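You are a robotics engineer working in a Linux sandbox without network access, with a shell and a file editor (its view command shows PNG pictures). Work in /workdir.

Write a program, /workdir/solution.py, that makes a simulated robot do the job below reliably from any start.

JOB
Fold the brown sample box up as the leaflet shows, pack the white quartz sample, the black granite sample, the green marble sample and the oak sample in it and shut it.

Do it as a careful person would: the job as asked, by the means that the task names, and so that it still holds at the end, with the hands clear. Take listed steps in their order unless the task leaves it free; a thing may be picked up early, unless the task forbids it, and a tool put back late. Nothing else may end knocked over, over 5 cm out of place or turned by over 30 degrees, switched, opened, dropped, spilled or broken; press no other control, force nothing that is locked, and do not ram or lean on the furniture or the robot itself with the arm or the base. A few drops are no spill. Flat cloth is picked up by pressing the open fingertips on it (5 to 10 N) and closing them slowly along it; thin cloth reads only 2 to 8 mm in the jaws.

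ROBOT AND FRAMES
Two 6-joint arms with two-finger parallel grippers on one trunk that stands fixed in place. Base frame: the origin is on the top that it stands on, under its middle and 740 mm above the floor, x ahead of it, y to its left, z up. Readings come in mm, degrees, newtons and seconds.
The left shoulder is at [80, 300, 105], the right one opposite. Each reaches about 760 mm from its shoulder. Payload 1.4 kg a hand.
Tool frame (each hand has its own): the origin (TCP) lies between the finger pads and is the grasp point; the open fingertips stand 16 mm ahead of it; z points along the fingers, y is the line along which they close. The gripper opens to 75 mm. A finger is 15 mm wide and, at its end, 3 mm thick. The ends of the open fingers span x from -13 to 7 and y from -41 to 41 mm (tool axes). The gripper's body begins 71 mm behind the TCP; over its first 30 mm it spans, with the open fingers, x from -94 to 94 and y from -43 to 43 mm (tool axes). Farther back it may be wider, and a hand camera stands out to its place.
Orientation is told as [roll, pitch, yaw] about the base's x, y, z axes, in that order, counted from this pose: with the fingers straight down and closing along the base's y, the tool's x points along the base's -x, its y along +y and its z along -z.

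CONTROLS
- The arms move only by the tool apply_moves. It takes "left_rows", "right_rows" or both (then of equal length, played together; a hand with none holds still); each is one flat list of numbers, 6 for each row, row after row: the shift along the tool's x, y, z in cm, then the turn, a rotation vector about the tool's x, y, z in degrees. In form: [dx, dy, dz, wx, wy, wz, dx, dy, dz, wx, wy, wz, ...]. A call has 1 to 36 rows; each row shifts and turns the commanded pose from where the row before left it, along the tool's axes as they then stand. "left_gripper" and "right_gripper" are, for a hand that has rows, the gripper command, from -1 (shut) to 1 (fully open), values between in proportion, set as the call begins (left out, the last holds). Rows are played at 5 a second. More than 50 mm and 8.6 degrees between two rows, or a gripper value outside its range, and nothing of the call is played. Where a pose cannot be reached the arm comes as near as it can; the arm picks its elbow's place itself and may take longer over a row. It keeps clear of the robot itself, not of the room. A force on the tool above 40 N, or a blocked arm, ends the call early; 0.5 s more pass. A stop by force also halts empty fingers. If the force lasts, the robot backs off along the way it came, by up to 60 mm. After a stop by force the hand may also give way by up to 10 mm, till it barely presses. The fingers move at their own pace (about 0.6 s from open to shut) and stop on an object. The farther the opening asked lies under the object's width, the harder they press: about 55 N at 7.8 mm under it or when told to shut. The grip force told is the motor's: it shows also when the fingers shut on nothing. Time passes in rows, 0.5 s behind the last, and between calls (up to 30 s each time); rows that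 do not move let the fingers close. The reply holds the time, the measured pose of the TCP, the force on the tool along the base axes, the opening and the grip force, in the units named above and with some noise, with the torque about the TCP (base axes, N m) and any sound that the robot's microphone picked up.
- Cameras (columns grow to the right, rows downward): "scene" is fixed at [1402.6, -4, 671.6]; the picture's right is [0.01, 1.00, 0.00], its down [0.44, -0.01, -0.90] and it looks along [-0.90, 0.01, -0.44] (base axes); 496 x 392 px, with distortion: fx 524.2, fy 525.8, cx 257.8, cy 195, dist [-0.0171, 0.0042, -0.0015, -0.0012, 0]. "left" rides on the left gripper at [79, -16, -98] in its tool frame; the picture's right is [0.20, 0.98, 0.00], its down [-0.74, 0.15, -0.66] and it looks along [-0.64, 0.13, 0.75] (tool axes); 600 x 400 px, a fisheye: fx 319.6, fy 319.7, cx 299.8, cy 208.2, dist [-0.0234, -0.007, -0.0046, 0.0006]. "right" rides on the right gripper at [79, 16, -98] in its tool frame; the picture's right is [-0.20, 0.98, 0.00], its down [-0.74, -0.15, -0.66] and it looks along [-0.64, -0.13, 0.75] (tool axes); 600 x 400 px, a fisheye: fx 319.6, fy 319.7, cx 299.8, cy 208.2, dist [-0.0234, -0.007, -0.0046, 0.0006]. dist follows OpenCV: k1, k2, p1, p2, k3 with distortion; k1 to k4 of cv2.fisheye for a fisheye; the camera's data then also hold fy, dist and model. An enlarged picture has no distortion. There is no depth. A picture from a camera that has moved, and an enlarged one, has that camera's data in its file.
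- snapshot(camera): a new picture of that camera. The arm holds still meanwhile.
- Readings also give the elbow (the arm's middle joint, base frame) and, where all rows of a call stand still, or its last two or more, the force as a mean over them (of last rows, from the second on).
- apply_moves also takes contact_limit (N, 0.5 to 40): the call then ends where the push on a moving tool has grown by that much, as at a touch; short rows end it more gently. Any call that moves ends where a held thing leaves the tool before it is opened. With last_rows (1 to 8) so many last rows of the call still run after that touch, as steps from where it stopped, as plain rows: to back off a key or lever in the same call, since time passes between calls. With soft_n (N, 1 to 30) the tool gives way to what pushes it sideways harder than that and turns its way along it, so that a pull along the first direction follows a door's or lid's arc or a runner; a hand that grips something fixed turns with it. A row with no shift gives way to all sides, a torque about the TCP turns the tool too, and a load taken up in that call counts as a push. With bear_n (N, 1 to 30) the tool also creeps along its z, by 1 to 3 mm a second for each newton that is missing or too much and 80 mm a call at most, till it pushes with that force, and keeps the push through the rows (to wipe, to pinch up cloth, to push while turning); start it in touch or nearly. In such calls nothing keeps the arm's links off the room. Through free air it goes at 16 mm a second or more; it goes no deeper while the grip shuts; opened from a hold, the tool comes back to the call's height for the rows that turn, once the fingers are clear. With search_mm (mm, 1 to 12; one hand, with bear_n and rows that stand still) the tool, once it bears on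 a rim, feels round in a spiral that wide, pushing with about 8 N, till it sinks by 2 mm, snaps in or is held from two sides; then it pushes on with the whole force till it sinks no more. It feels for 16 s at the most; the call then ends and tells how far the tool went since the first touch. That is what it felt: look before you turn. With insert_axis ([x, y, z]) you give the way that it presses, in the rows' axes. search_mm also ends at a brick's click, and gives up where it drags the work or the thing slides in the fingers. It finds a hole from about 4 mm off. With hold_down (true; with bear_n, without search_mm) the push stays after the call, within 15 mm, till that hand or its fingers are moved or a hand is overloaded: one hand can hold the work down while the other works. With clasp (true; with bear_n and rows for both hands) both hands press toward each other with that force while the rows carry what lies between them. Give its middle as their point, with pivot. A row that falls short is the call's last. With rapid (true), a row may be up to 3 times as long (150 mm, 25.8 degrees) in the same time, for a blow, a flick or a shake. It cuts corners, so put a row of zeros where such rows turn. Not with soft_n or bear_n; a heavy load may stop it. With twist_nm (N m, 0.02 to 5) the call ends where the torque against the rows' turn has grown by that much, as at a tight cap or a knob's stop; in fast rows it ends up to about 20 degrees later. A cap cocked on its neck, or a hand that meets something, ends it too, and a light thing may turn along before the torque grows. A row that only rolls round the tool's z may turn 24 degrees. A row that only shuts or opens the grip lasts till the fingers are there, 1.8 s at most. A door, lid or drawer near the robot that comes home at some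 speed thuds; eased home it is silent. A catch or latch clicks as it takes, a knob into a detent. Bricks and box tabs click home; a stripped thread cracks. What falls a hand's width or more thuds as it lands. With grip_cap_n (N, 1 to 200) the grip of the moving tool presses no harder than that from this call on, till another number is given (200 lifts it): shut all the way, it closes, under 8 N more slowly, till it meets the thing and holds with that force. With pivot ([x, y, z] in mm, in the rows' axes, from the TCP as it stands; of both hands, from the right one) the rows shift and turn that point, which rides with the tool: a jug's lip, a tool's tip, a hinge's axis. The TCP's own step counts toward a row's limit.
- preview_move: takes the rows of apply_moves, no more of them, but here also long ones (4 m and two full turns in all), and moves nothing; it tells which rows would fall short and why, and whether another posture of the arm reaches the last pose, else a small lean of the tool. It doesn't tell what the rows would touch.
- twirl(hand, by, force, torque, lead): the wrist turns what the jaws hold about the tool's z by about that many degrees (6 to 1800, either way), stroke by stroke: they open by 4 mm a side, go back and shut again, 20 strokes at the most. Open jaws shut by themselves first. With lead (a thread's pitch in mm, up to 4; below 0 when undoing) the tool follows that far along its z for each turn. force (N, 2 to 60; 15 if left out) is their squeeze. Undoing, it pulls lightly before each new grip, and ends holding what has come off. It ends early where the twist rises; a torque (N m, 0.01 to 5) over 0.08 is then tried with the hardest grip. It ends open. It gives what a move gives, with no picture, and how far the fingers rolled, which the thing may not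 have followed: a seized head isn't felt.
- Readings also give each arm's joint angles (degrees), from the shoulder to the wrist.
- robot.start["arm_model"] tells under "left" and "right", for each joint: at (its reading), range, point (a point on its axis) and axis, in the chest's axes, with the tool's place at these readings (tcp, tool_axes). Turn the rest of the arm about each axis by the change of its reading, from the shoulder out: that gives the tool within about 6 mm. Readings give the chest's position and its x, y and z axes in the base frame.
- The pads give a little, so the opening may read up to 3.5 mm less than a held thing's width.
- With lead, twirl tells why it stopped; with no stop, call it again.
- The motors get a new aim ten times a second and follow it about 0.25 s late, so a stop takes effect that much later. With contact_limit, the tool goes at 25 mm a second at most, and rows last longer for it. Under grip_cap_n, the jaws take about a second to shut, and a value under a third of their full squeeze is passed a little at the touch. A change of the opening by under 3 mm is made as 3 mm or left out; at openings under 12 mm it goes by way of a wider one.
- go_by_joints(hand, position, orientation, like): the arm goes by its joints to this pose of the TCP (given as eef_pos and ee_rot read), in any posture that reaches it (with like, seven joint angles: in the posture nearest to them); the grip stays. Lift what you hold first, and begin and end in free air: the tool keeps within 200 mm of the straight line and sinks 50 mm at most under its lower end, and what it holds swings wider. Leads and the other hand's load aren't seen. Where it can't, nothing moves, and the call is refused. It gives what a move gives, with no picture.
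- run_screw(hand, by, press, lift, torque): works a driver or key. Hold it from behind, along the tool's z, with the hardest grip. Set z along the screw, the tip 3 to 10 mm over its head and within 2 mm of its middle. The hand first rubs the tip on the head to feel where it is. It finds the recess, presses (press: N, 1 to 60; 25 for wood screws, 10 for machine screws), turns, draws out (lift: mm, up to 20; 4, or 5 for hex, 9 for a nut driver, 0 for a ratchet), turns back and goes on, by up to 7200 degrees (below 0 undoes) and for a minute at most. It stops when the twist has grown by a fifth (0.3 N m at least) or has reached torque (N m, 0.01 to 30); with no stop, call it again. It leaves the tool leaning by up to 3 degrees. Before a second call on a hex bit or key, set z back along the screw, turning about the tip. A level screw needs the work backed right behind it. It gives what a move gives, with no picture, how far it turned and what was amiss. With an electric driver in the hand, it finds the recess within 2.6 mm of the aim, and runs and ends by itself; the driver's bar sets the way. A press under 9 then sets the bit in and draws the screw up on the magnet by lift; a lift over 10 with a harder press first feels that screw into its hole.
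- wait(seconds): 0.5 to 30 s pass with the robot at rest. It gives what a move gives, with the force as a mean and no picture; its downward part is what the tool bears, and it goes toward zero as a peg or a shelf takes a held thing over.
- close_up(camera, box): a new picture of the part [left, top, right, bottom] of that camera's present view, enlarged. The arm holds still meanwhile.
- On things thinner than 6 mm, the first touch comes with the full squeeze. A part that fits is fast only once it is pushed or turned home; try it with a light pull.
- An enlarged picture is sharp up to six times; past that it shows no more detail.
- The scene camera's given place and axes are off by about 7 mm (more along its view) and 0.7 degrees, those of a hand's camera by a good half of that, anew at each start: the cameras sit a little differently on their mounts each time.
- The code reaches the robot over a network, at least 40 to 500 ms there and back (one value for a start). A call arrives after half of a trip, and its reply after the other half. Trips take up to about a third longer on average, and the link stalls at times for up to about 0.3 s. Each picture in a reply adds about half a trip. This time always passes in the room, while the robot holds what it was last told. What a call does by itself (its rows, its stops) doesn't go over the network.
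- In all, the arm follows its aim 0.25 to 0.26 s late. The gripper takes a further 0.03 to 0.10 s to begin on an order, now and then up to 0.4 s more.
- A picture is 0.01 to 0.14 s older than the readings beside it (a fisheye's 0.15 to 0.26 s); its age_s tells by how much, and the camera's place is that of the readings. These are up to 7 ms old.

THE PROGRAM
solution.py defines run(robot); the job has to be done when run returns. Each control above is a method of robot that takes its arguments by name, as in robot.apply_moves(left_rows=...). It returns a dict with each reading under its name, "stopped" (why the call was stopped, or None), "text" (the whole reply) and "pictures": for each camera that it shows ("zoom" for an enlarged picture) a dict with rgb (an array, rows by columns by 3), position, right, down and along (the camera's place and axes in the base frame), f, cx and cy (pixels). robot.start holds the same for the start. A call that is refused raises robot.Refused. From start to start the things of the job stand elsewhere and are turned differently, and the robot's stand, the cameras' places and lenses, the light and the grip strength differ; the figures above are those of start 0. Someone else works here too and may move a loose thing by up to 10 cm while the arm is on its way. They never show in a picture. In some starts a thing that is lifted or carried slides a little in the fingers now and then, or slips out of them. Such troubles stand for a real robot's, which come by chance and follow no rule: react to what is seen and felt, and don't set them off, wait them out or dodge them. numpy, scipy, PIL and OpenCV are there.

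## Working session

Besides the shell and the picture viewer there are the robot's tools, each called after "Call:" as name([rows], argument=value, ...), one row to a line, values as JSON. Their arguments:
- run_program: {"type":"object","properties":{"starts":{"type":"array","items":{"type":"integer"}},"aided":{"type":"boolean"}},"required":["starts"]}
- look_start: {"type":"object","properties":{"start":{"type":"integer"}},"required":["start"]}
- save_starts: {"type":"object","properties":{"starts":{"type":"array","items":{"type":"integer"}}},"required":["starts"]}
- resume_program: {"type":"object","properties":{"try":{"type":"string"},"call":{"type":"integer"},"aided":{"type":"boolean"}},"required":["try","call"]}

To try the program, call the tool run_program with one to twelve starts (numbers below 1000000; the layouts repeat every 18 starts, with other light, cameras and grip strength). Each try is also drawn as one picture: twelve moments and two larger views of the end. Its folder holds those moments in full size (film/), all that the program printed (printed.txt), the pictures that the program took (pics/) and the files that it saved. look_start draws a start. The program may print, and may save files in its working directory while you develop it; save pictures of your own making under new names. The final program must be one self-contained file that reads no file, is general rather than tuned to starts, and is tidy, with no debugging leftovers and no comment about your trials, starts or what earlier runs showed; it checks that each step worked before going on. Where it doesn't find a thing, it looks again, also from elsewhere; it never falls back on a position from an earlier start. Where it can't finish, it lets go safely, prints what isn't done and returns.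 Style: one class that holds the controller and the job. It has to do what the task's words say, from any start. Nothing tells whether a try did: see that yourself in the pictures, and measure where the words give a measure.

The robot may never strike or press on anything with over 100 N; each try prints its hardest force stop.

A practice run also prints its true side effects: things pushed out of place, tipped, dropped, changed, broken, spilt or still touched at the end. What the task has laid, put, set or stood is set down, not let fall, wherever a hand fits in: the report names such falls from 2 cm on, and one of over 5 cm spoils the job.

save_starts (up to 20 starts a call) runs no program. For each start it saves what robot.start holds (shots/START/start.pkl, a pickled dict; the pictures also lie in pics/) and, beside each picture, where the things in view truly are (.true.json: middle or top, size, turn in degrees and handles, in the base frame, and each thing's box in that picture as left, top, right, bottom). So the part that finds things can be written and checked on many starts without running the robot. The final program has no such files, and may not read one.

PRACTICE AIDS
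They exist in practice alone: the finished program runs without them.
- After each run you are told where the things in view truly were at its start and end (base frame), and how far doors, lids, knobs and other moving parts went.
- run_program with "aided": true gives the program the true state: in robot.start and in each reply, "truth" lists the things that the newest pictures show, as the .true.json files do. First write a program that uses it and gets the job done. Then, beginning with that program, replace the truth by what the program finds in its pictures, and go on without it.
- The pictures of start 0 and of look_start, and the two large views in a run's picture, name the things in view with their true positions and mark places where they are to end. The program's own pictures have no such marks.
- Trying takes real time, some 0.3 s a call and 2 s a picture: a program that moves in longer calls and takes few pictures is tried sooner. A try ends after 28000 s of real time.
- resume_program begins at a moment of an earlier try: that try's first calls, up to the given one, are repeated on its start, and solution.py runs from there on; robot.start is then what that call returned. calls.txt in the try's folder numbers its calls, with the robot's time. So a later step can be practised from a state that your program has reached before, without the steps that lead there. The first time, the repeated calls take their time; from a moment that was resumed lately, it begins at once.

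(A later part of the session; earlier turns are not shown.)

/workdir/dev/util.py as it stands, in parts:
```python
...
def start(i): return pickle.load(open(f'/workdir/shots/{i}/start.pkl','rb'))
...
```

View /workdir/start0/pics/000_scene.png

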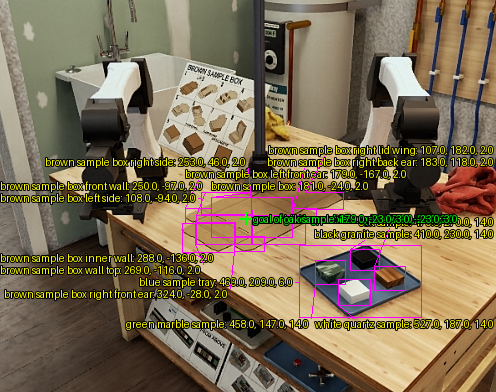

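```bash
cd /workdir; for r in 032 037 038 039; do echo == $r; cat runs/$r*/printed.txt | cut -c1-200 | tail -48; done; cat dev/e21.py dev/e22.py dev/p4.py | head -90
```

```text
== 032
LIMIT right [ 32.9  50.6  39.1  91.    3.1 -39.2]
edge   193s LFE=71 LS=76 RFE=82 RS=76 LBE=75 RBE=69 | 282 -46 2 73 0 pad 99.3 -4.9 op 40.6 F [-0.2  7.3 -3.8]
load   194s LFE=71 LS=76 RFE=82 RS=76 LBE=75 RBE=69 | 282 -46 2 73 0 pad 96.9 -5.6 op 41.2 F [-0.4 13.3 -5.7]
th20   196s LFE=71 IW=2 WT=3 FW=2 LS=76 RFE=82 RS=76 LBE=75 RBE=69 | 282 -46 2 73 0 pad 96.6 3.9 op 41.2 F [-0.6 13.9  1. ]
th45   198s LFE=71 IW=26 WT=16 LS=76 RFE=82 RS=76 LBE=75 RBE=69 | 281 -46 2 73 0 pad 85.8 27.0 op 41.2 F [-0.6 13.5 -4.9]
let    200s LFE=71 IW=9 WT=3 LS=76 RFE=82 RS=76 LBE=75 RBE=69 | 281 -46 2 73 0 pad 105.5 10.8 op 40.0 F [-0.1  0.3 -0.1]
load   202s LFE=71 IW=10 WT=3 LS=76 RFE=82 RS=76 LBE=74 RBE=69 | 281 -46 2 73 0 pad 97.3 -4.4 op 40.6 F [-0.6  5.1 -1.9]
up15   204s LFE=71 IW=19 WT=12 FW=7 LS=76 RFE=82 RS=76 LBE=74 RBE=69 | 281 -46 2 73 0 pad 89.3 21.4 op 40.3 F [-0.8  5.2  0.4]
up30   205s LFE=71 IW=24 WT=16 FW=16 LS=76 RFE=82 RS=76 LBE=74 RBE=69 | 281 -46 2 73 0 pad 77.7 40.6 op 40.3 F [-0.8  4.   0.7]
up50   207s LFE=71 IW=23 WT=16 FW=35 LS=76 RFE=82 RS=76 LBE=74 RBE=69 | 281 -46 2 73 0 pad 58.5 63.0 op 40.3 F [-0.7  2.3  0.7]
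up70   208s LFE=75 IW=21 WT=15 FW=53 LS=73 RFE=82 RS=76 LBE=74 RBE=69 | 281 -46 2 73 0 pad 34.6 74.2 op 40.3 F [-0.4  2.3 -0.2]
up100  210s LFE=95 IW=17 WT=11 FW=92 LS=73 RFE=95 RS=75 LBE=74 RBE=69 | 281 -46 2 73 0 pad -13.2 76.0 op 40.3 F [-0.4  1.8 -0.3]
free   212s LFE=74 IW=10 WT=5 FW=44 LS=73 RFE=82 RS=75 LBE=74 RBE=69 | 281 -46 2 73 0 pad 70.6 81.7 op 40.0 F [ 0.1  0.1 -0.3]
MARK frontup 112
LIMIT right [ 30.7  52.7  28.3  96.8  -0.3 -41.3]
roll   217s LFE=78 IW=12 WT=7 FW=60 LS=72 RFE=82 RS=75 LBE=74 RBE=69 | 281 -46 2 73 0 in 45.0 68.4 op 49.9 F [-0.3  1.  -0.8]
roll   220s LFE=88 IW=13 WT=7 FW=86 LS=72 RFE=88 RS=75 LBE=74 RBE=69 | 281 -46 2 73 0 in 1.0 77.1 op 49.9 F [-0.2  1.2  1.4]
roll   221s LFE=106 IW=17 WT=12 FW=95 LS=72 RFE=110 RS=74 LBE=74 RBE=69 | 281 -46 2 73 0 in -17.4 74.4 op 49.6 F [-0.4  2.3 -0.2]
roll   222s LFE=115 IW=24 WT=30 FW=97 LS=72 RFE=121 RS=74 LBE=74 RBE=69 | 281 -46 2 73 0 in -29.4 64.9 op 49.9 F [-0.3  2.1 -3.3]
roll   224s LFE=121 IW=25 WT=39 FW=98 LS=73 RFE=124 RS=73 LBE=74 RBE=69 | 281 -46 2 73 0 in -31.6 58.8 op 49.9 F [-0.1  0.1 -8. ]
roll   225s LFE=122 IW=26 WT=41 FW=98 LS=74 RFE=124 RS=73 LBE=74 RBE=69 | 281 -46 1 73 0 in -31.1 56.9 op 49.9 F [  0.2  -1.3 -11.8]
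back   226s LFE=123 IW=27 WT=46 FW=96 LS=77 RFE=124 RS=76 LBE=74 RBE=69 | 281 -46 1 73 0 in -30.0 54.5 op 33.8 F [  0.2  -1.6 -11.8]
down   227s LFE=123 IW=27 WT=47 FW=96 LS=77 RFE=125 RS=76 LBE=74 RBE=69 | 281 -46 1 73 0 in -30.1 53.7 op 33.8 F [  0.6  -2.3 -17.6]
down   228s LFE=123 IW=29 WT=50 FW=95 LS=79 RFE=125 RS=78 LBE=74 RBE=69 | 281 -46 1 73 0 in -29.1 52.3 op 24.2 F [  0.6  -3.2 -18.6]
pinch  230s LFE=124 IW=30 WT=53 FW=94 LS=81 RFE=126 RS=80 LBE=74 RBE=69 | 281 -46 1 73 0 in -27.4 50.8 op 8.7 F [  0.2  -4.6 -17. ]
pinch  232s LFE=121 IW=27 WT=59 FW=93 LS=83 RFE=124 RS=82 LBE=74 RBE=69 | 281 -46 2 73 0 in -23.5 49.7 op 3.4 F [  0.2  -4.4 -16.5]
off    235s LFE=80 IW=14 WT=43 FW=54 LS=80 RFE=82 RS=78 LBE=74 RBE=69 | 281 -46 2 73 0 in -18.8 90.4 op 29.4 F [-0.1 -0.2 -0.2]
MARK rolled 128
== 037
roll   238s LFE=82 IW=14 WT=44 FW=62 LS=78 RFE=82 RS=78 LBE=74 RBE=69 | 281 -46 2 73 0 in 9.4 76.7 op 45.6 F [0.1 0.5 0.7]
roll   240s LFE=85 IW=14 WT=50 FW=73 LS=77 RFE=85 RS=77 LBE=74 RBE=69 | 281 -46 2 73 0 in -9.8 73.9 op 45.6 F [0.1 0.5 0.1]
roll   241s LFE=96 IW=18 WT=55 FW=83 LS=78 RFE=96 RS=78 LBE=74 RBE=69 | 281 -46 2 73 0 in -26.2 65.2 op 45.3 F [-0.1  0.4 -1.5]
roll   242s LFE=106 IW=23 WT=60 FW=90 LS=82 RFE=107 RS=82 LBE=74 RBE=69 | 281 -46 2 73 0 in -35.2 54.3 op 45.6 F [ 0.1 -0.7 -4. ]
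roll   244s LFE=105 IW=27 WT=67 FW=91 LS=86 RFE=108 RS=87 LBE=74 RBE=69 | 281 -46 2 73 0 in -36.6 46.9 op 45.6 F [ 0.2 -1.8 -7.2]
roll   245s LFE=93 IW=33 WT=88 FW=91 LS=89 RFE=93 RS=89 LBE=74 RBE=69 | 281 -46 2 73 0 in -33.9 30.9 op 45.6 F [ 0.3 -1.1 -5.3]
roll   246s LFE=93 IW=34 WT=96 FW=91 LS=90 RFE=93 RS=90 LBE=74 RBE=69 | 281 -46 2 73 0 in -33.5 23.1 op 45.6 F [ 0.3 -0.9 -4.5]
STOPPED stopped in row 2 (right hand): the held thing left the tool; the commanded pose is now the measured one
down   247s LFE=90 IW=40 WT=98 FW=90 LS=90 RFE=91 RS=90 LBE=74 RBE=69 | 281 -46 2 73 0 in -27.9 23.3 op 30.1 F [0. 0. 0.]
STOPPED stopped in row 2 (right hand): the held thing left the tool; the commanded pose is now the measured one
down   250s LFE=90 IW=65 WT=95 FW=89 LS=90 RFE=90 RS=90 LBE=74 RBE=69 | 277 -46 2 74 0 in -19.3 22.3 op 18.9 F [0. 0. 0.]
MARK half 138
slide  251s LFE=90 IW=64 WT=87 FW=88 LS=89 RFE=90 RS=89 LBE=74 RBE=69 | 284 -48 2 74 0 in -26.6 2.1 op 32.2 F [ 0.1  0.2 -2.9]
slide  252s LFE=90 IW=64 WT=87 FW=88 LS=89 RFE=90 RS=89 LBE=74 RBE=69 | 284 -49 2 74 0 in -27.5 4.5 op 32.2 F [0.1 0.4 0.8]
STOPPED stopped in row 3 (right hand): the held thing left the tool; the commanded pose is now the measured one
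pinch  254s LFE=90 IW=75 WT=88 FW=89 LS=89 RFE=90 RS=89 LBE=74 RBE=69 | 280 -47 3 74 1 in -20.8 5.1 op 22.9 F [0. 0. 0.]
3.2
STOPPED stopped in row 3 (right hand): the held thing left the tool; the commanded pose is now the measured one
pinch  255s LFE=90 IW=109 WT=70 FW=90 LS=88 RFE=90 RS=88 LBE=74 RBE=69 | 279 -47 2 74 0 in -15.1 5.4 op 18.3 F [0. 0. 0.]
0.1
pinch  256s LFE=90 IW=109 WT=70 FW=90 LS=88 RFE=90 RS=88 LBE=74 RBE=69 | 279 -47 2 74 0 in -11.7 6.3 op 13.3 F [-0.1 -0.  -0.1]
0.0
pinch  257s LFE=90 IW=109 WT=71 FW=90 LS=88 RFE=90 RS=88 LBE=74 RBE=69 | 279 -47 2 74 0 in -8.3 6.6 op 9.3 F [-0.1 -0.  -0.2]
3.8
pinch  259s LFE=90 IW=109 WT=71 FW=90 LS=88 RFE=90 RS=88 LBE=74 RBE=69 | 279 -47 2 74 0 in -7.4 6.4 op 8.7 F [-0.1 -0.  -0.2]
32.8
off    262s LFE=82 IW=58 WT=50 FW=55 LS=82 RFE=83 RS=81 LBE=74 RBE=69 | 287 -50 2 74 0 in -12.8 87.0 op 23.6 F [0.1 0.4 1.4]
MARK rolled 148
== 038
STOPPED stopped in row 2 (right hand): the held thing left the tool; the commanded pose is now the measured one
STOPPED stopped in row 2 (right hand): the held thing left the tool; the commanded pose is now the measured one
slide  251s LFE=90 IW=64 WT=87 FW=88 LS=89 RFE=90 RS=89 LBE=74 RBE=69 | 283 -48 2 74 0 in -24.2 3.8 op 32.2 F [ 0.1  0.4 -3.7] 2.4
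slide  252s LFE=90 IW=64 WT=86 FW=88 LS=89 RFE=90 RS=89 LBE=74 RBE=69 | 280 -50 2 74 0 in -26.5 6.7 op 32.5 F [0.2 0.5 0.7] 3.9
STOPPED stopped in row 2 (right hand): the held thing left the tool; the commanded pose is now the measured one
pinch  254s LFE=90 IW=81 WT=78 FW=88 LS=88 RFE=90 RS=88 LBE=74 RBE=69 | 278 -48 2 75 0 in -22.5 7.9 op 26.4 F [0. 0. 0.] 1.9
pinch  256s LFE=90 IW=83 WT=82 FW=89 LS=89 RFE=90 RS=89 LBE=74 RBE=69 | 275 -47 2 75 0 in -19.9 8.0 op 20.5 F [-0.  -0.1 -0. ] 2.1
pinch  257s LFE=90 IW=87 WT=80 FW=89 LS=88 RFE=90 RS=88 LBE=74 RBE=69 | 274 -47 2 75 0 in -18.8 8.4 op 18.6 F [ 0.  -0.1 -0.2] 5.3
pinch  258s LFE=90 IW=92 WT=77 FW=89 LS=88 RFE=90 RS=88 LBE=74 RBE=69 | 274 -47 2 75 0 in -18.0 8.4 op 17.1 F [ 0.  -0.1 -0.2] 7.2
STOPPED stopped in row 2 (right hand): the held thing left the tool; the commanded pose is now the measured one
pinch  260s LFE=90 IW=104 WT=75 FW=90 LS=88 RFE=90 RS=88 LBE=74 RBE=69 | 271 -46 2 75 0 in -15.5 9.0 op 12.4 F [0. 0. 0.] 0.1
time_s: 260.1
left_eef_pos: [254.0, -30.8, 21.6]
left_ee_rot: [23.9, -14.8, -110.1]
left_wrist_force: [0.0, 1.3, -0.5]
left_mean force: [-0.11, -0.01, -0.19]
left_ft_torque: [-0.03, -0.03, 0.04]
left_opening: 0.0
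left_finger_force: 37.8
left_joint angles: [67.4, 13.1, 0.0, 118.1, 22.0, 98.0, -41.5]
left_elbow: [91.0, 226.1, 361.9]
right_eef_pos: [332.8, -69.2, 28.6]
right_ee_rot: [-1.6, -2.0, 72.7]
right_wrist_force: [0.0, 0.4, 0.8]
right_mean force: [-0.06, -0.11, 0.29]
right_ft_torque: [-0.02, 0.02, 0.0]
right_opening: 12.4
right_finger_force: 0.1
right_joint angles: [43.9, 27.5, 0.0, 92.1, 57.9, 90.5, -28.8]
right_elbow: [162.1, -201.9, 339.2]
right joints allow a turn about the tool's z of: [150.0, -90.0]
chest position: [0.0, -0.2, 105.3]
chest axes: [[1.0, 0.0, 0.0], [0.0, 1.0, 0.0], [0.0, 0.0, 1.0]]
stopped in row 2 (right hand): the held thing left the tool; the commanded pose is now the measured one
up     261s LFE=90 IW=103 WT=76 FW=90 LS=88 RFE=90 RS=88 LBE=74 RBE=69 | 273 -46 2 75 0 in -10.6 16.9 op 12.4 F [-0.1 -0.  -0.4] 0.3
MARK snapped 146
grip   262s LFE=90 IW=104 WT=76 FW=90 LS=89 RFE=90 RS=89 LBE=74 RBE=69 | 273 -46 2 75 0 in -9.7 17.1 op 8.7 F [-0.1 -0.2 -0.5] 35.8
push   264s LFE=90 IW=104 WT=76 FW=90 LS=89 RFE=90 RS=89 LBE=74 RBE=69 | 274 -46 2 75 0 in -9.2 16.0 op 8.7 F [ 0.  -0.5 -6. ] 36.3
push   265s LFE=90 IW=104 WT=76 FW=90 LS=89 RFE=90 RS=89 LBE=74 RBE=69 | 274 -46 2 75 0 in -9.5 15.3 op 8.7 F [  0.2  -0.8 -10.7] 35.6
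push   266s LFE=90 IW=104 WT=76 FW=90 LS=89 RFE=90 RS=89 LBE=74 RBE=69 | 274 -46 2 75 0 in -10.2 14.6 op 8.7 F [  0.3  -1.  -15.4] 35.5
push   267s LFE=90 IW=104 WT=76 FW=90 LS=89 RFE=90 RS=89 LBE=74 RBE=69 | 274 -46 2 75 0 in -10.0 13.9 op 8.7 F [  0.5  -1.  -20. ] 35.6
push   268s LFE=90 IW=104 WT=77 FW=90 LS=89 RFE=90 RS=89 LBE=74 RBE=69 | 274 -46 2 75 0 in -10.0 13.2 op 8.7 F [  0.6  -1.1 -24.7] 35.5
open   272s LFE=90 IW=102 WT=77 FW=90 LS=89 RFE=90 RS=89 LBE=74 RBE=69 | 274 -47 2 75 0 in -12.3 15.3 op 15.8 F [-0.  -0.2 -0.7] 0.1
open   273s LFE=90 IW=102 WT=77 FW=90 LS=89 RFE=90 RS=89 LBE=74 RBE=69 | 274 -47 2 75 0 in -18.7 15.3 op 29.8 F [-0.  -0.2 -0.7] 0.0
off    276s LFE=90 IW=102 WT=77 FW=90 LS=89 RFE=90 RS=89 LBE=74 RBE=69 | 274 -47 2 75 0 in -18.4 88.4 op 29.8 F [ 0.  -0.1  0.7] 0.0
MARK rolled 157
== 039
above  287s r -0.5,-72.7,60.0 e-0.5,-0.7,0.0 F0.1,0.0,-0.1 op0 | LFE=90 IW=102 WT=77 FW=90 LS=89 RFE=90 RS=89 LBE=74 RBE=69 | 274 -47 2 75 0
on     289s r -0.6,-72.4,49.7 e-0.6,-0.4,2.7 F0.3,0.1,-1.3 op0 | LFE=90 IW=102 WT=77 FW=90 LS=89 RFE=90 RS=89 LBE=74 RBE=69 | 274 -47 2 75 0
seat   290s r -0.7,-72.1,47.9 e-0.7,-0.1,0.9 F0.4,-0.1,-6.4 op0 | LFE=90 IW=98 WT=81 FW=90 LS=89 RFE=90 RS=89 LBE=74 RBE=69 | 274 -47 2 75 0 heard: click, click
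seat   291s r -0.7,-72.2,47.1 e-0.7,-0.2,0.1 F0.6,-0.3,-12.0 op0 | LFE=90 IW=98 WT=81 FW=90 LS=89 RFE=90 RS=89 LBE=74 RBE=69 | 274 -47 2 75 0
seat   292s r -0.2,-71.1,45.2 e-0.2,0.9,-1.8 F0.6,-0.6,-19.1 op0 | LFE=90 IW=95 WT=84 FW=90 LS=89 RFE=90 RS=89 LBE=74 RBE=69 | 274 -47 2 75 0
off    294s r -1.0,-71.9,90.7 e-1.0,0.1,-1.3 F0.1,-0.2,0.5 op0 | LFE=90 IW=94 WT=85 FW=89 LS=89 RFE=90 RS=89 LBE=74 RBE=69 | 274 -47 2 75 0
grip   301s r -0.6,-74.2,24.0 e-0.6,-1.2,2.0 F0.3,0.0,-1.0 op9 | LFE=90 IW=96 WT=85 FW=90 LS=89 RFE=90 RS=89 LBE=74 RBE=69 | 273 -47 2 75 0
moved  305s r 20.0,-185.3,24.3 e-0.3,-1.0,0.3 F0.1,0.1,-0.1 op9 | LFE=90 IW=96 WT=85 FW=90 LS=89 RFE=90 RS=89 LBE=74 RBE=69 | 384 -61 4 83 0
left   309s r 19.4,-185.3,82.9 e-0.9,-1.0,0.9 F0.1,0.1,-0.3 op36 | LFE=90 IW=95 WT=84 FW=89 LS=89 RFE=90 RS=89 LBE=74 RBE=69 | 383 -60 2 83 0
MARK moved 173
load   320s LFE=90 IW=95 WT=84 FW=89 LS=89 RFE=90 RS=89 LBE=74 RBE=68 | 384 -61 2 83 0 pad 33.6 1.2 op 41.2 F [15.6  0.9 -5.3]
STOPPED stopped in row 2 (right hand): the arm was blocked (hand on something outside); the commanded pose is now the measured one
['right hand out of reach, approached as far as the arm can: row 2 (row 2: the arm would meet the other arm; short by 8.0 mm and 1.0 degrees)']
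th15   321s LFE=90 IW=95 WT=84 FW=89 LS=89 RFE=90 RS=89 LBE=74 RBE=68 | 379 -64 2 84 0 pad 45.3 4.4 op 40.0 F [0. 0. 0.]
['right hand out of reach, approached as far as the arm can: row 2 (row 2: the arm would meet the other arm; short by 6.0 mm and 1.0 degrees)']
th36   322s LFE=90 IW=95 WT=84 FW=89 LS=89 RFE=90 RS=89 LBE=74 RBE=68 | 382 -59 2 81 0 pad -0.5 11.4 op 40.0 F [8.  0.5 4.7]
let    324s LFE=90 IW=95 WT=84 FW=89 LS=89 RFE=90 RS=89 LBE=74 RBE=68 | 382 -58 2 81 0 pad 127.0 11.5 op 40.0 F [11.2  0.3  3.1]
load   327s LFE=90 IW=95 WT=84 FW=89 LS=89 RFE=90 RS=89 LBE=74 RBE=68 | 382 -58 2 81 0 pad 71.3 3.5 op 40.0 F [ 19.3  -0.2 -13.9]
th25   329s LFE=90 IW=95 WT=84 FW=89 LS=89 RFE=90 RS=89 LBE=74 RBE=68 | 382 -58 2 81 0 pad 29.8 23.6 op 40.0 F [14.7  0.6 -8.4]
th45   330s LFE=90 IW=95 WT=84 FW=89 LS=89 RFE=90 RS=89 LBE=74 RBE=68 | 382 -58 2 81 0 pad 39.5 24.6 op 40.0 F [10.9  0.5 -2.4]
th60   331s LFE=90 IW=95 WT=84 FW=89 LS=89 RFE=90 RS=89 LBE=74 RBE=68 | 382 -58 2 81 0 pad 46.6 22.3 op 40.0 F [8.9 0.2 3.5]
th85   333s LFE=90 IW=95 WT=84 FW=89 LS=89 RFE=90 RS=89 LBE=74 RBE=68 | 382 -58 2 81 0 pad 41.1 16.0 op 40.0 F [ 7.3 -0.4 11.1]
free   334s LFE=90 IW=95 WT=84 FW=89 LS=89 RFE=90 RS=89 LBE=74 RBE=68 | 382 -58 2 81 0 pad 100.8 48.5 op 40.0 F [10.2 -1.1 14.3]
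push   338s LFE=90 IW=95 WT=84 FW=89 LS=89 RFE=90 RS=89 LBE=74 RBE=68 | 382 -57 2 81 0 pad 65.8 18.3 op 0.0 F [ 9.5 -0.2 10.5]
push   340s LFE=90 IW=95 WT=84 FW=89 LS=89 RFE=90 RS=89 LBE=74 RBE=68 | 382 -57 2 81 0 pad 45.4 9.1 op 0.0 F [ 8.5 -0.9 14.3]
push   341s LFE=90 IW=95 WT=84 FW=89 LS=89 RFE=90 RS=89 LBE=74 RBE=68 | 382 -57 2 81 0 pad 47.7 1.1 op 0.0 F [ 8.3 -0.3 11.3]
push   342s LFE=90 IW=95 WT=84 FW=89 LS=89 RFE=90 RS=89 LBE=74 RBE=68 | 382 -57 2 81 0 pad 48.1 0.8 op 0.0 F [7.9 0.3 6. ]
off    345s LFE=90 IW=95 WT=84 FW=89 LS=89 RFE=90 RS=89 LBE=74 RBE=68 | 382 -57 2 81 0 pad 97.6 83.9 op 0.0 F [10.1 -1.2 11.9]
MARK lw 196
["right hand out of reach, approached as far as the arm can: row 3 (row 3: the arm would meet the robot's body; short by 4.0 mm and 0.0 degrees)"]
load   352s LFE=90 IW=95 WT=84 FW=89 LS=89 RFE=90 RS=89 LBE=74 RBE=68 | 365 -83 2 87 0 pad -51.6 35.7 op 40.0 F [-4.4 -0.3 -7.1]
th15   354s LFE=90 IW=95 WT=84 FW=89 LS=89 RFE=90 RS=89 LBE=74 RBE=68 | 366 -82 2 87 0 pad -63.1 53.3 op 40.0 F [-4.1 -0.3 -7.5]
th36   355s LFE=90 IW=95 WT=84 FW=89 LS=89 RFE=90 RS=89 LBE=74 RBE=68 | 366 -82 2 87 0 pad -74.2 49.8 op 40.0 F [-2.8 -0.3 -6.6]
let    357s LFE=90 IW=95 WT=84 FW=89 LS=89 RFE=90 RS=89 LBE=74 RBE=68 | 363 -86 2 87 0 pad 45.2 28.9 op 40.0 F [-1.4  0.3 -7.4]
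load   360s LFE=90 IW=95 WT=84 FW=89 LS=89 RFE=90 RS=89 LBE=74 RBE=68 | 363 -86 2 87 0 pad -25.0 35.3 op 40.0 F [-4.5 -0.3 -7.6]
th25   362s LFE=90 IW=95 WT=84 FW=89 LS=89 RFE=90 RS=89 LBE=74 RBE=68 | 363 -86 2 87 0 pad -41.5 57.8 op 40.0 F [-3.9 -0.5 -7.2]
th45   363s LFE=90 IW=95 WT=84 FW=89 LS=89 RFE=90 RS=89 LBE=74 RBE=68 | 363 -86 2 87 0 pad -33.1 57.2 op 40.0 F [-3.5 -0.1 -7.8]
th60   364s LFE=90 IW=95 WT=84 FW=89 LS=89 RFE=90 RS=89 LBE=74 RBE=68 | 363 -86 2 87 0 pad -28.3 55.2 op 40.0 F [-2.9 -0.  -8. ]
th85   366s LFE=90 IW=95 WT=84 FW=89 LS=89 RFE=90 RS=89 LBE=74 RBE=68 | 363 -86 2 87 0 pad -34.9 50.9 op 40.0 F [-2.1  0.  -7.5]
free   367s LFE=90 IW=95 WT=84 FW=89 LS=89 RFE=90 RS=89 LBE=74 RBE=68 | 362 -88 2 87 0 pad 25.3 69.8 op 40.0 F [-0.7  0.2 -5.8]
push   371s LFE=90 IW=95 WT=84 FW=89 LS=89 RFE=90 RS=89 LBE=74 RBE=68 | 362 -88 2 87 0 pad -12.2 49.8 op 0.0 F [-2.   0.3 -8.3]
push   373s LFE=90 IW=95 WT=84 FW=89 LS=89 RFE=90 RS=89 LBE=74 RBE=68 | 362 -88 2 87 0 pad -35.5 44.1 op 0.0 F [-1.8  0.2 -7.9]
push   374s LFE=90 IW=95 WT=84 FW=89 LS=89 RFE=90 RS=89 LBE=74 RBE=68 | 362 -88 2 87 0 pad -31.6 28.8 op 0.0 F [-1.2  0.5 -8.1]
push   375s LFE=90 IW=95 WT=84 FW=89 LS=89 RFE=90 RS=89 LBE=74 RBE=68 | 362 -88 2 87 0 pad -28.3 22.8 op 0.0 F [-0.9  0.5 -8.6]
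off    378s LFE=90 IW=95 WT=84 FW=89 LS=89 RFE=90 RS=89 LBE=74 RBE=68 | 362 -88 2 87 0 pad 31.7 105.9 op 0.0 F [-1.   0.6 -6.3]
MARK rw 218
def run(robot):
    d=Arm(robot); rng=np.random.default_rng(2); out=[]
    def rnd(h,p,m=45):
        for _ in range(200):
            R=tool(rng.uniform(-180,180),rng.uniform(0,m),rng.uniform(-180,180))
            if spare(inverse(h,p,R))>8: return R
    def rows(poses):
        o=[]
        for (p0,R0),(p1,R1) in zip(poses,poses[1:]): o+=list(R0.T@(p1-R1@TIP-p0+R0@TIP)/10)+list(turn_of(R0.T@R1))
        return [float(v) for v in o]
    for i in range(20):
        g=HANDS[i%2]; h=HANDS[1-i%2]; k=SHOULDER_Y[h]/300
        while True:
            c=np.array([rng.uniform(230,380),rng.uniform(-70,70),110]); R=rnd(g,c,35)
            if R is not None: break
        d.swing(**{h:Aim(np.array([330,330*k,130.]),tool(0))},grip={h:0}); d.swing(**{g:Aim(c,R)},grip={g:0},hold=2)
        st=d.read(g); m=0
        while m<30:
            u=toward(k*90+rng.uniform(-70,70)); z=rng.uniform(-40,60)*UP; side=np.cross(UP,u)*rng.uniform(-40,40)
            P=[c+u*t+z+side for t in np.linspace(290,0,35)]; R=rnd(h,P[18])
            if R is None: continue
            ok=[spare(inverse(h,p,R))>2 for p in P]; n=ok.index(False) if False in ok else 35
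            if n<22: continue
            path=[(p,R) for p in P[:n]]
            r=robot.preview_move(**{h+'_rows':rows([d.sent[h]]+path)}); m+=1
            out.append((h,path,st,[l for l in r['text'].split('\n') if 'row' in l]))
    pickle.dump(out,open('probe2.pkl','wb'))
MOCK=False
def fake(d,place=None,**a):
    if not MOCK: return
    if place: d.things['box'].update(centre=[*place[:2],2],yaw=place[2])
    for k,v in a.items(): d.things[k.replace('_',' ')]={'now':v}
    d.look()
def scan(robot):
    d=Y(robot); fake(d,back_wall=48)
    H=d.presses([(0,-35),(-35,-35),(35,-35),(0,0)],leans=(0,30))
    for yaw in (50,70,90,110,130):
      for x,y in ((300,0),(360,0),(420,0),(300,-80),(360,-80),(420,-80),(300,80),(360,80)):
        r=[d.choose(d.fold_wing,[dict(sx=sx,rise=r) for r in (50,65,80)],H,place=(x,y,yaw)) for sx in (-1,1)]
        b=d.choose(d.raise_back,WALL_STYLES,None,place=(x,y,yaw))
        print(yaw,x,y,[(round(o[0]),o[2][0],o[3]['rise']) for o in r],round(b[0]),b[2:4])
def run(robot):
    d=Y(robot); d.hide=('LFE','RFE','IW','WT','LS','RS','FW'); d.rest()
    d.do(d.shift_box,[dict(w,to=(350,-60,80)) for w in WALL_STYLES]); fake(d,(350,-60,80))
    for sx,wait in ((-1,0),(1,3)):
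        d.do(d.fold_ear,[dict(sx=sx,sy=1,flip=f,first=45,shut=5,wait=wait) for f in (1,-1)],d.presses([(-35*sx,-30),(0,-30)]))
    d.mark('ears')
    d.do(d.raise_back,WALL_STYLES); fake(d,back_wall=48); d.zoom()
    d.do(d.shift_box,[dict(w,to=(410,-70,130)) for w in WALL_STYLES]); fake(d,(410,-70,130)); d.mark('raised'); d.zoom()
    for sx in (-1,1):
        d.do(d.fold_wing,[dict(sx=sx,rise=r) for r in (50,65,80)],d.presses([(0,-35),(-35,-35),(35,-35),(0,0)]))
    d.mark('wings'); d.zoom()
def seat(d,h):
    d.boxframe(); P=d.W(0,-72,52); R=tool(d.heading(h,P,d.yaw+90))
    d.move(**{h:[Aim(P+35*UP,R)]},grip={h:0},hold=2); d.move(**{h:[Aim(P+8*UP,R)]}); d.rep('above',h)
    d.move(**{h:[Aim(P-5*UP,R)]},mm=5); d.rep('on',h)
    for f in (6,12,20):
        d.move(**{h:Aim(P-5*UP,R,-f*UP)}); d.rep('seat',h)
    d.move(**{h:[Aim(P,R),Aim(P+40*UP,R)]}); d.rep('off',h)
def carry(d,h,to,yaw,tilt=0,lift=2):
    d.boxframe(); b0,y0=d.b.copy(),d.yaw; P=d.W(0,-73,22); hd=d.heading(h,P,y0)
    def A(t,z):
        y=y0+t*(yaw-y0); return Aim(b0+t*(np.r_[to,0]-b0)+turn(UP,y)@[0,-73,22+z],tool(hd+y-y0,tilt,y))
    d.swing(**{h:A(0,60)},grip={h:36}); d.move(**{h:A(0,0)},mm=15); d.grip(h,3); d.rep('grip',h)
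    d.move(**{h:[A(t,lift) for t in np.linspace(0,1,8)]},mm=12); d.rep('moved',h)
    d.move(**{h:A(1,0)}); d.grip(h,36); d.move(**{h:A(1,60)}); d.rep('left',h); d.boxframe()
def fold(d,h,g,xy,out,L,hxy,push,F=15,ln=4.5,w=40,T0=5.9,hlean=25,hturn=0,wait=0,flip=0):
    d.boxframe(); o=d.W(*xy,0); az=d.yaw+out; u=toward(az); head=d.heading(h,o,az+90)+flip
    sg=np.sign(tool(head)[:,1]@u); e=np.zeros(3)
    def A(r,z,lean,fd=0,fz=0): return by_finger(o+e+u*r+z*UP,tool(head,lean,az),sg*w/2,fd*u+fz*UP)
    G=hold(d,g,hxy,az+180+hturn,hlean,az+90); P=G.tip
    def pad(): p,R=d.pose(h); b=p+R[:,1]*sg*d.op(h)/2-o; return b@u,b[2]
    def rep(t):
        d.rep(t,end=''); print(' pad %.1f %.1f op %.1f F'%(*pad(),d.op(h)),d.felt(h)@d.B)
    d.swing(**{h:A(L+7,70,ln),g:up(G,70)},grip={h:w,g:0})
    E=d.land(**{h:A(L+7,0,ln),g:G}); e=E[h]*UP; P=P+E[g]
    H=lambda f=0,fz=15:Aim(P,G.axes,-fz*UP+u*f/2)
    d.move(**{g:[H(0,4),H()]})
    def arc(th,f,lean):
        c,s=cs(th); T=min(T0,th/3.4)
        d.move(**{h:A((L-4)*c+1.5*s,min((L-2)*s,L-10),lean,-f*c-T*s,-f*s+T*c),g:H(f*c+T*s)},mm=4); rep(f'th{th}')
    d.move(**{h:[A(L+7,0,ln,0,-3),A(L-2,0,ln,-7,-4),A(L-4,0,ln,-F,-6)],g:[H(),H(5),H(F)]},newton=3); rep('load')
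    arc(15,F,ln-5); arc(36,F,ln-11)
    d.move(**{h:[A(L-4,12,0,-3),A(L+7,12,ln)],g:H()},mm=8); rep('let')
    ln=10
    d.move(**{h:A(L+7,-3,ln)},mm=6)
    d.move(**{h:[A(L+7,0,ln,0,-2),A(L-2,0,ln,-6,-2),A(L-4,0,ln,-11,-2)],g:[H(),H(5),H(11)]},newton=3); rep('load')
    for th,f in ((25,11),(45,8),(60,5),(85,2)): arc(th,f,ln-th/8)
    d.move(**{h:[A(25,L-10,0),A(25,L+15,0)],g:H()},mm=15); rep('free'); w=0
    d.move(**{h:[A(L+3,L+15,0)]},grip={h:0},hold=2); d.move(**{h:[A(L+3,18,0)]})
```

```bash
cd /workdir; cat > /tmp/a.py <<'E'
import sys; sys.path.insert(0,'dev')
from util import *
from PIL import Image
W=Image.new('RGB',(496*3,392*3))
for k,i in enumerate([1,2,3,5,7,8,13,14,17]):
    W.paste(Image.fromarray(start(i)['pictures']['scene']['rgb']),(496*(k%3),392*(k//3)))
W.save('pics/tmp.png')
for i in range(18):
    c=start(i)['pictures']['scene']; print(i,np.round(c['position']),np.round(c['along'],2),round(c['f']),c['rgb'].shape)
E
python3 /tmp/a.py
```

```text
0 [1403.   -4.  672.] [-0.9   0.01 -0.44] 524 (392, 496, 3)
1 [  215. -1094.   320.] [-0.07  0.98 -0.17] 366 (392, 496, 3)
2 [   44. -1094.   390.] [ 0.07  0.96 -0.28] 491 (392, 496, 3)
3 [  -92. -1140.   546.] [ 0.25  0.86 -0.45] 427 (392, 496, 3)
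4 [ -147. -1296.   634.] [ 0.28  0.86 -0.42] 524 (392, 496, 3)
5 [-342. 1254.  469.] [ 0.41 -0.87 -0.27] 524 (392, 496, 3)
6 [1086.   95.  355.] [-0.96 -0.12 -0.25] 486 (392, 496, 3)
7 [  318. -1113.   421.] [-0.18  0.93 -0.33] 386 (392, 496, 3)
8 [1836. -106.  876.] [-0.9   0.02 -0.43] 524 (392, 496, 3)
9 [  174. -1917.   453.] [ 0.03  0.98 -0.18] 524 (392, 496, 3)
10 [1534. -299.  446.] [-0.96  0.17 -0.23] 524 (392, 496, 3)
11 [900. -44. 733.] [-0.75  0.01 -0.66] 496 (392, 496, 3)
12 [1308. -275. 1436.] [-0.67  0.13 -0.73] 524 (392, 496, 3)
13 [-265.  224. 1409.] [ 0.37 -0.22 -0.9 ] 524 (392, 496, 3)
14 [  -12. -1136.   342.] [ 0.13  0.97 -0.2 ] 435 (392, 496, 3)
15 [ -112. -1152.  1466.] [ 0.16  0.6  -0.78] 524 (392, 496, 3)
16 [  127. -1426.   504.] [-0.07  0.96 -0.27] 524 (392, 496, 3)
17 [1357.  410.  566.] [-0.85 -0.38 -0.36] 524 (392, 496, 3)
```

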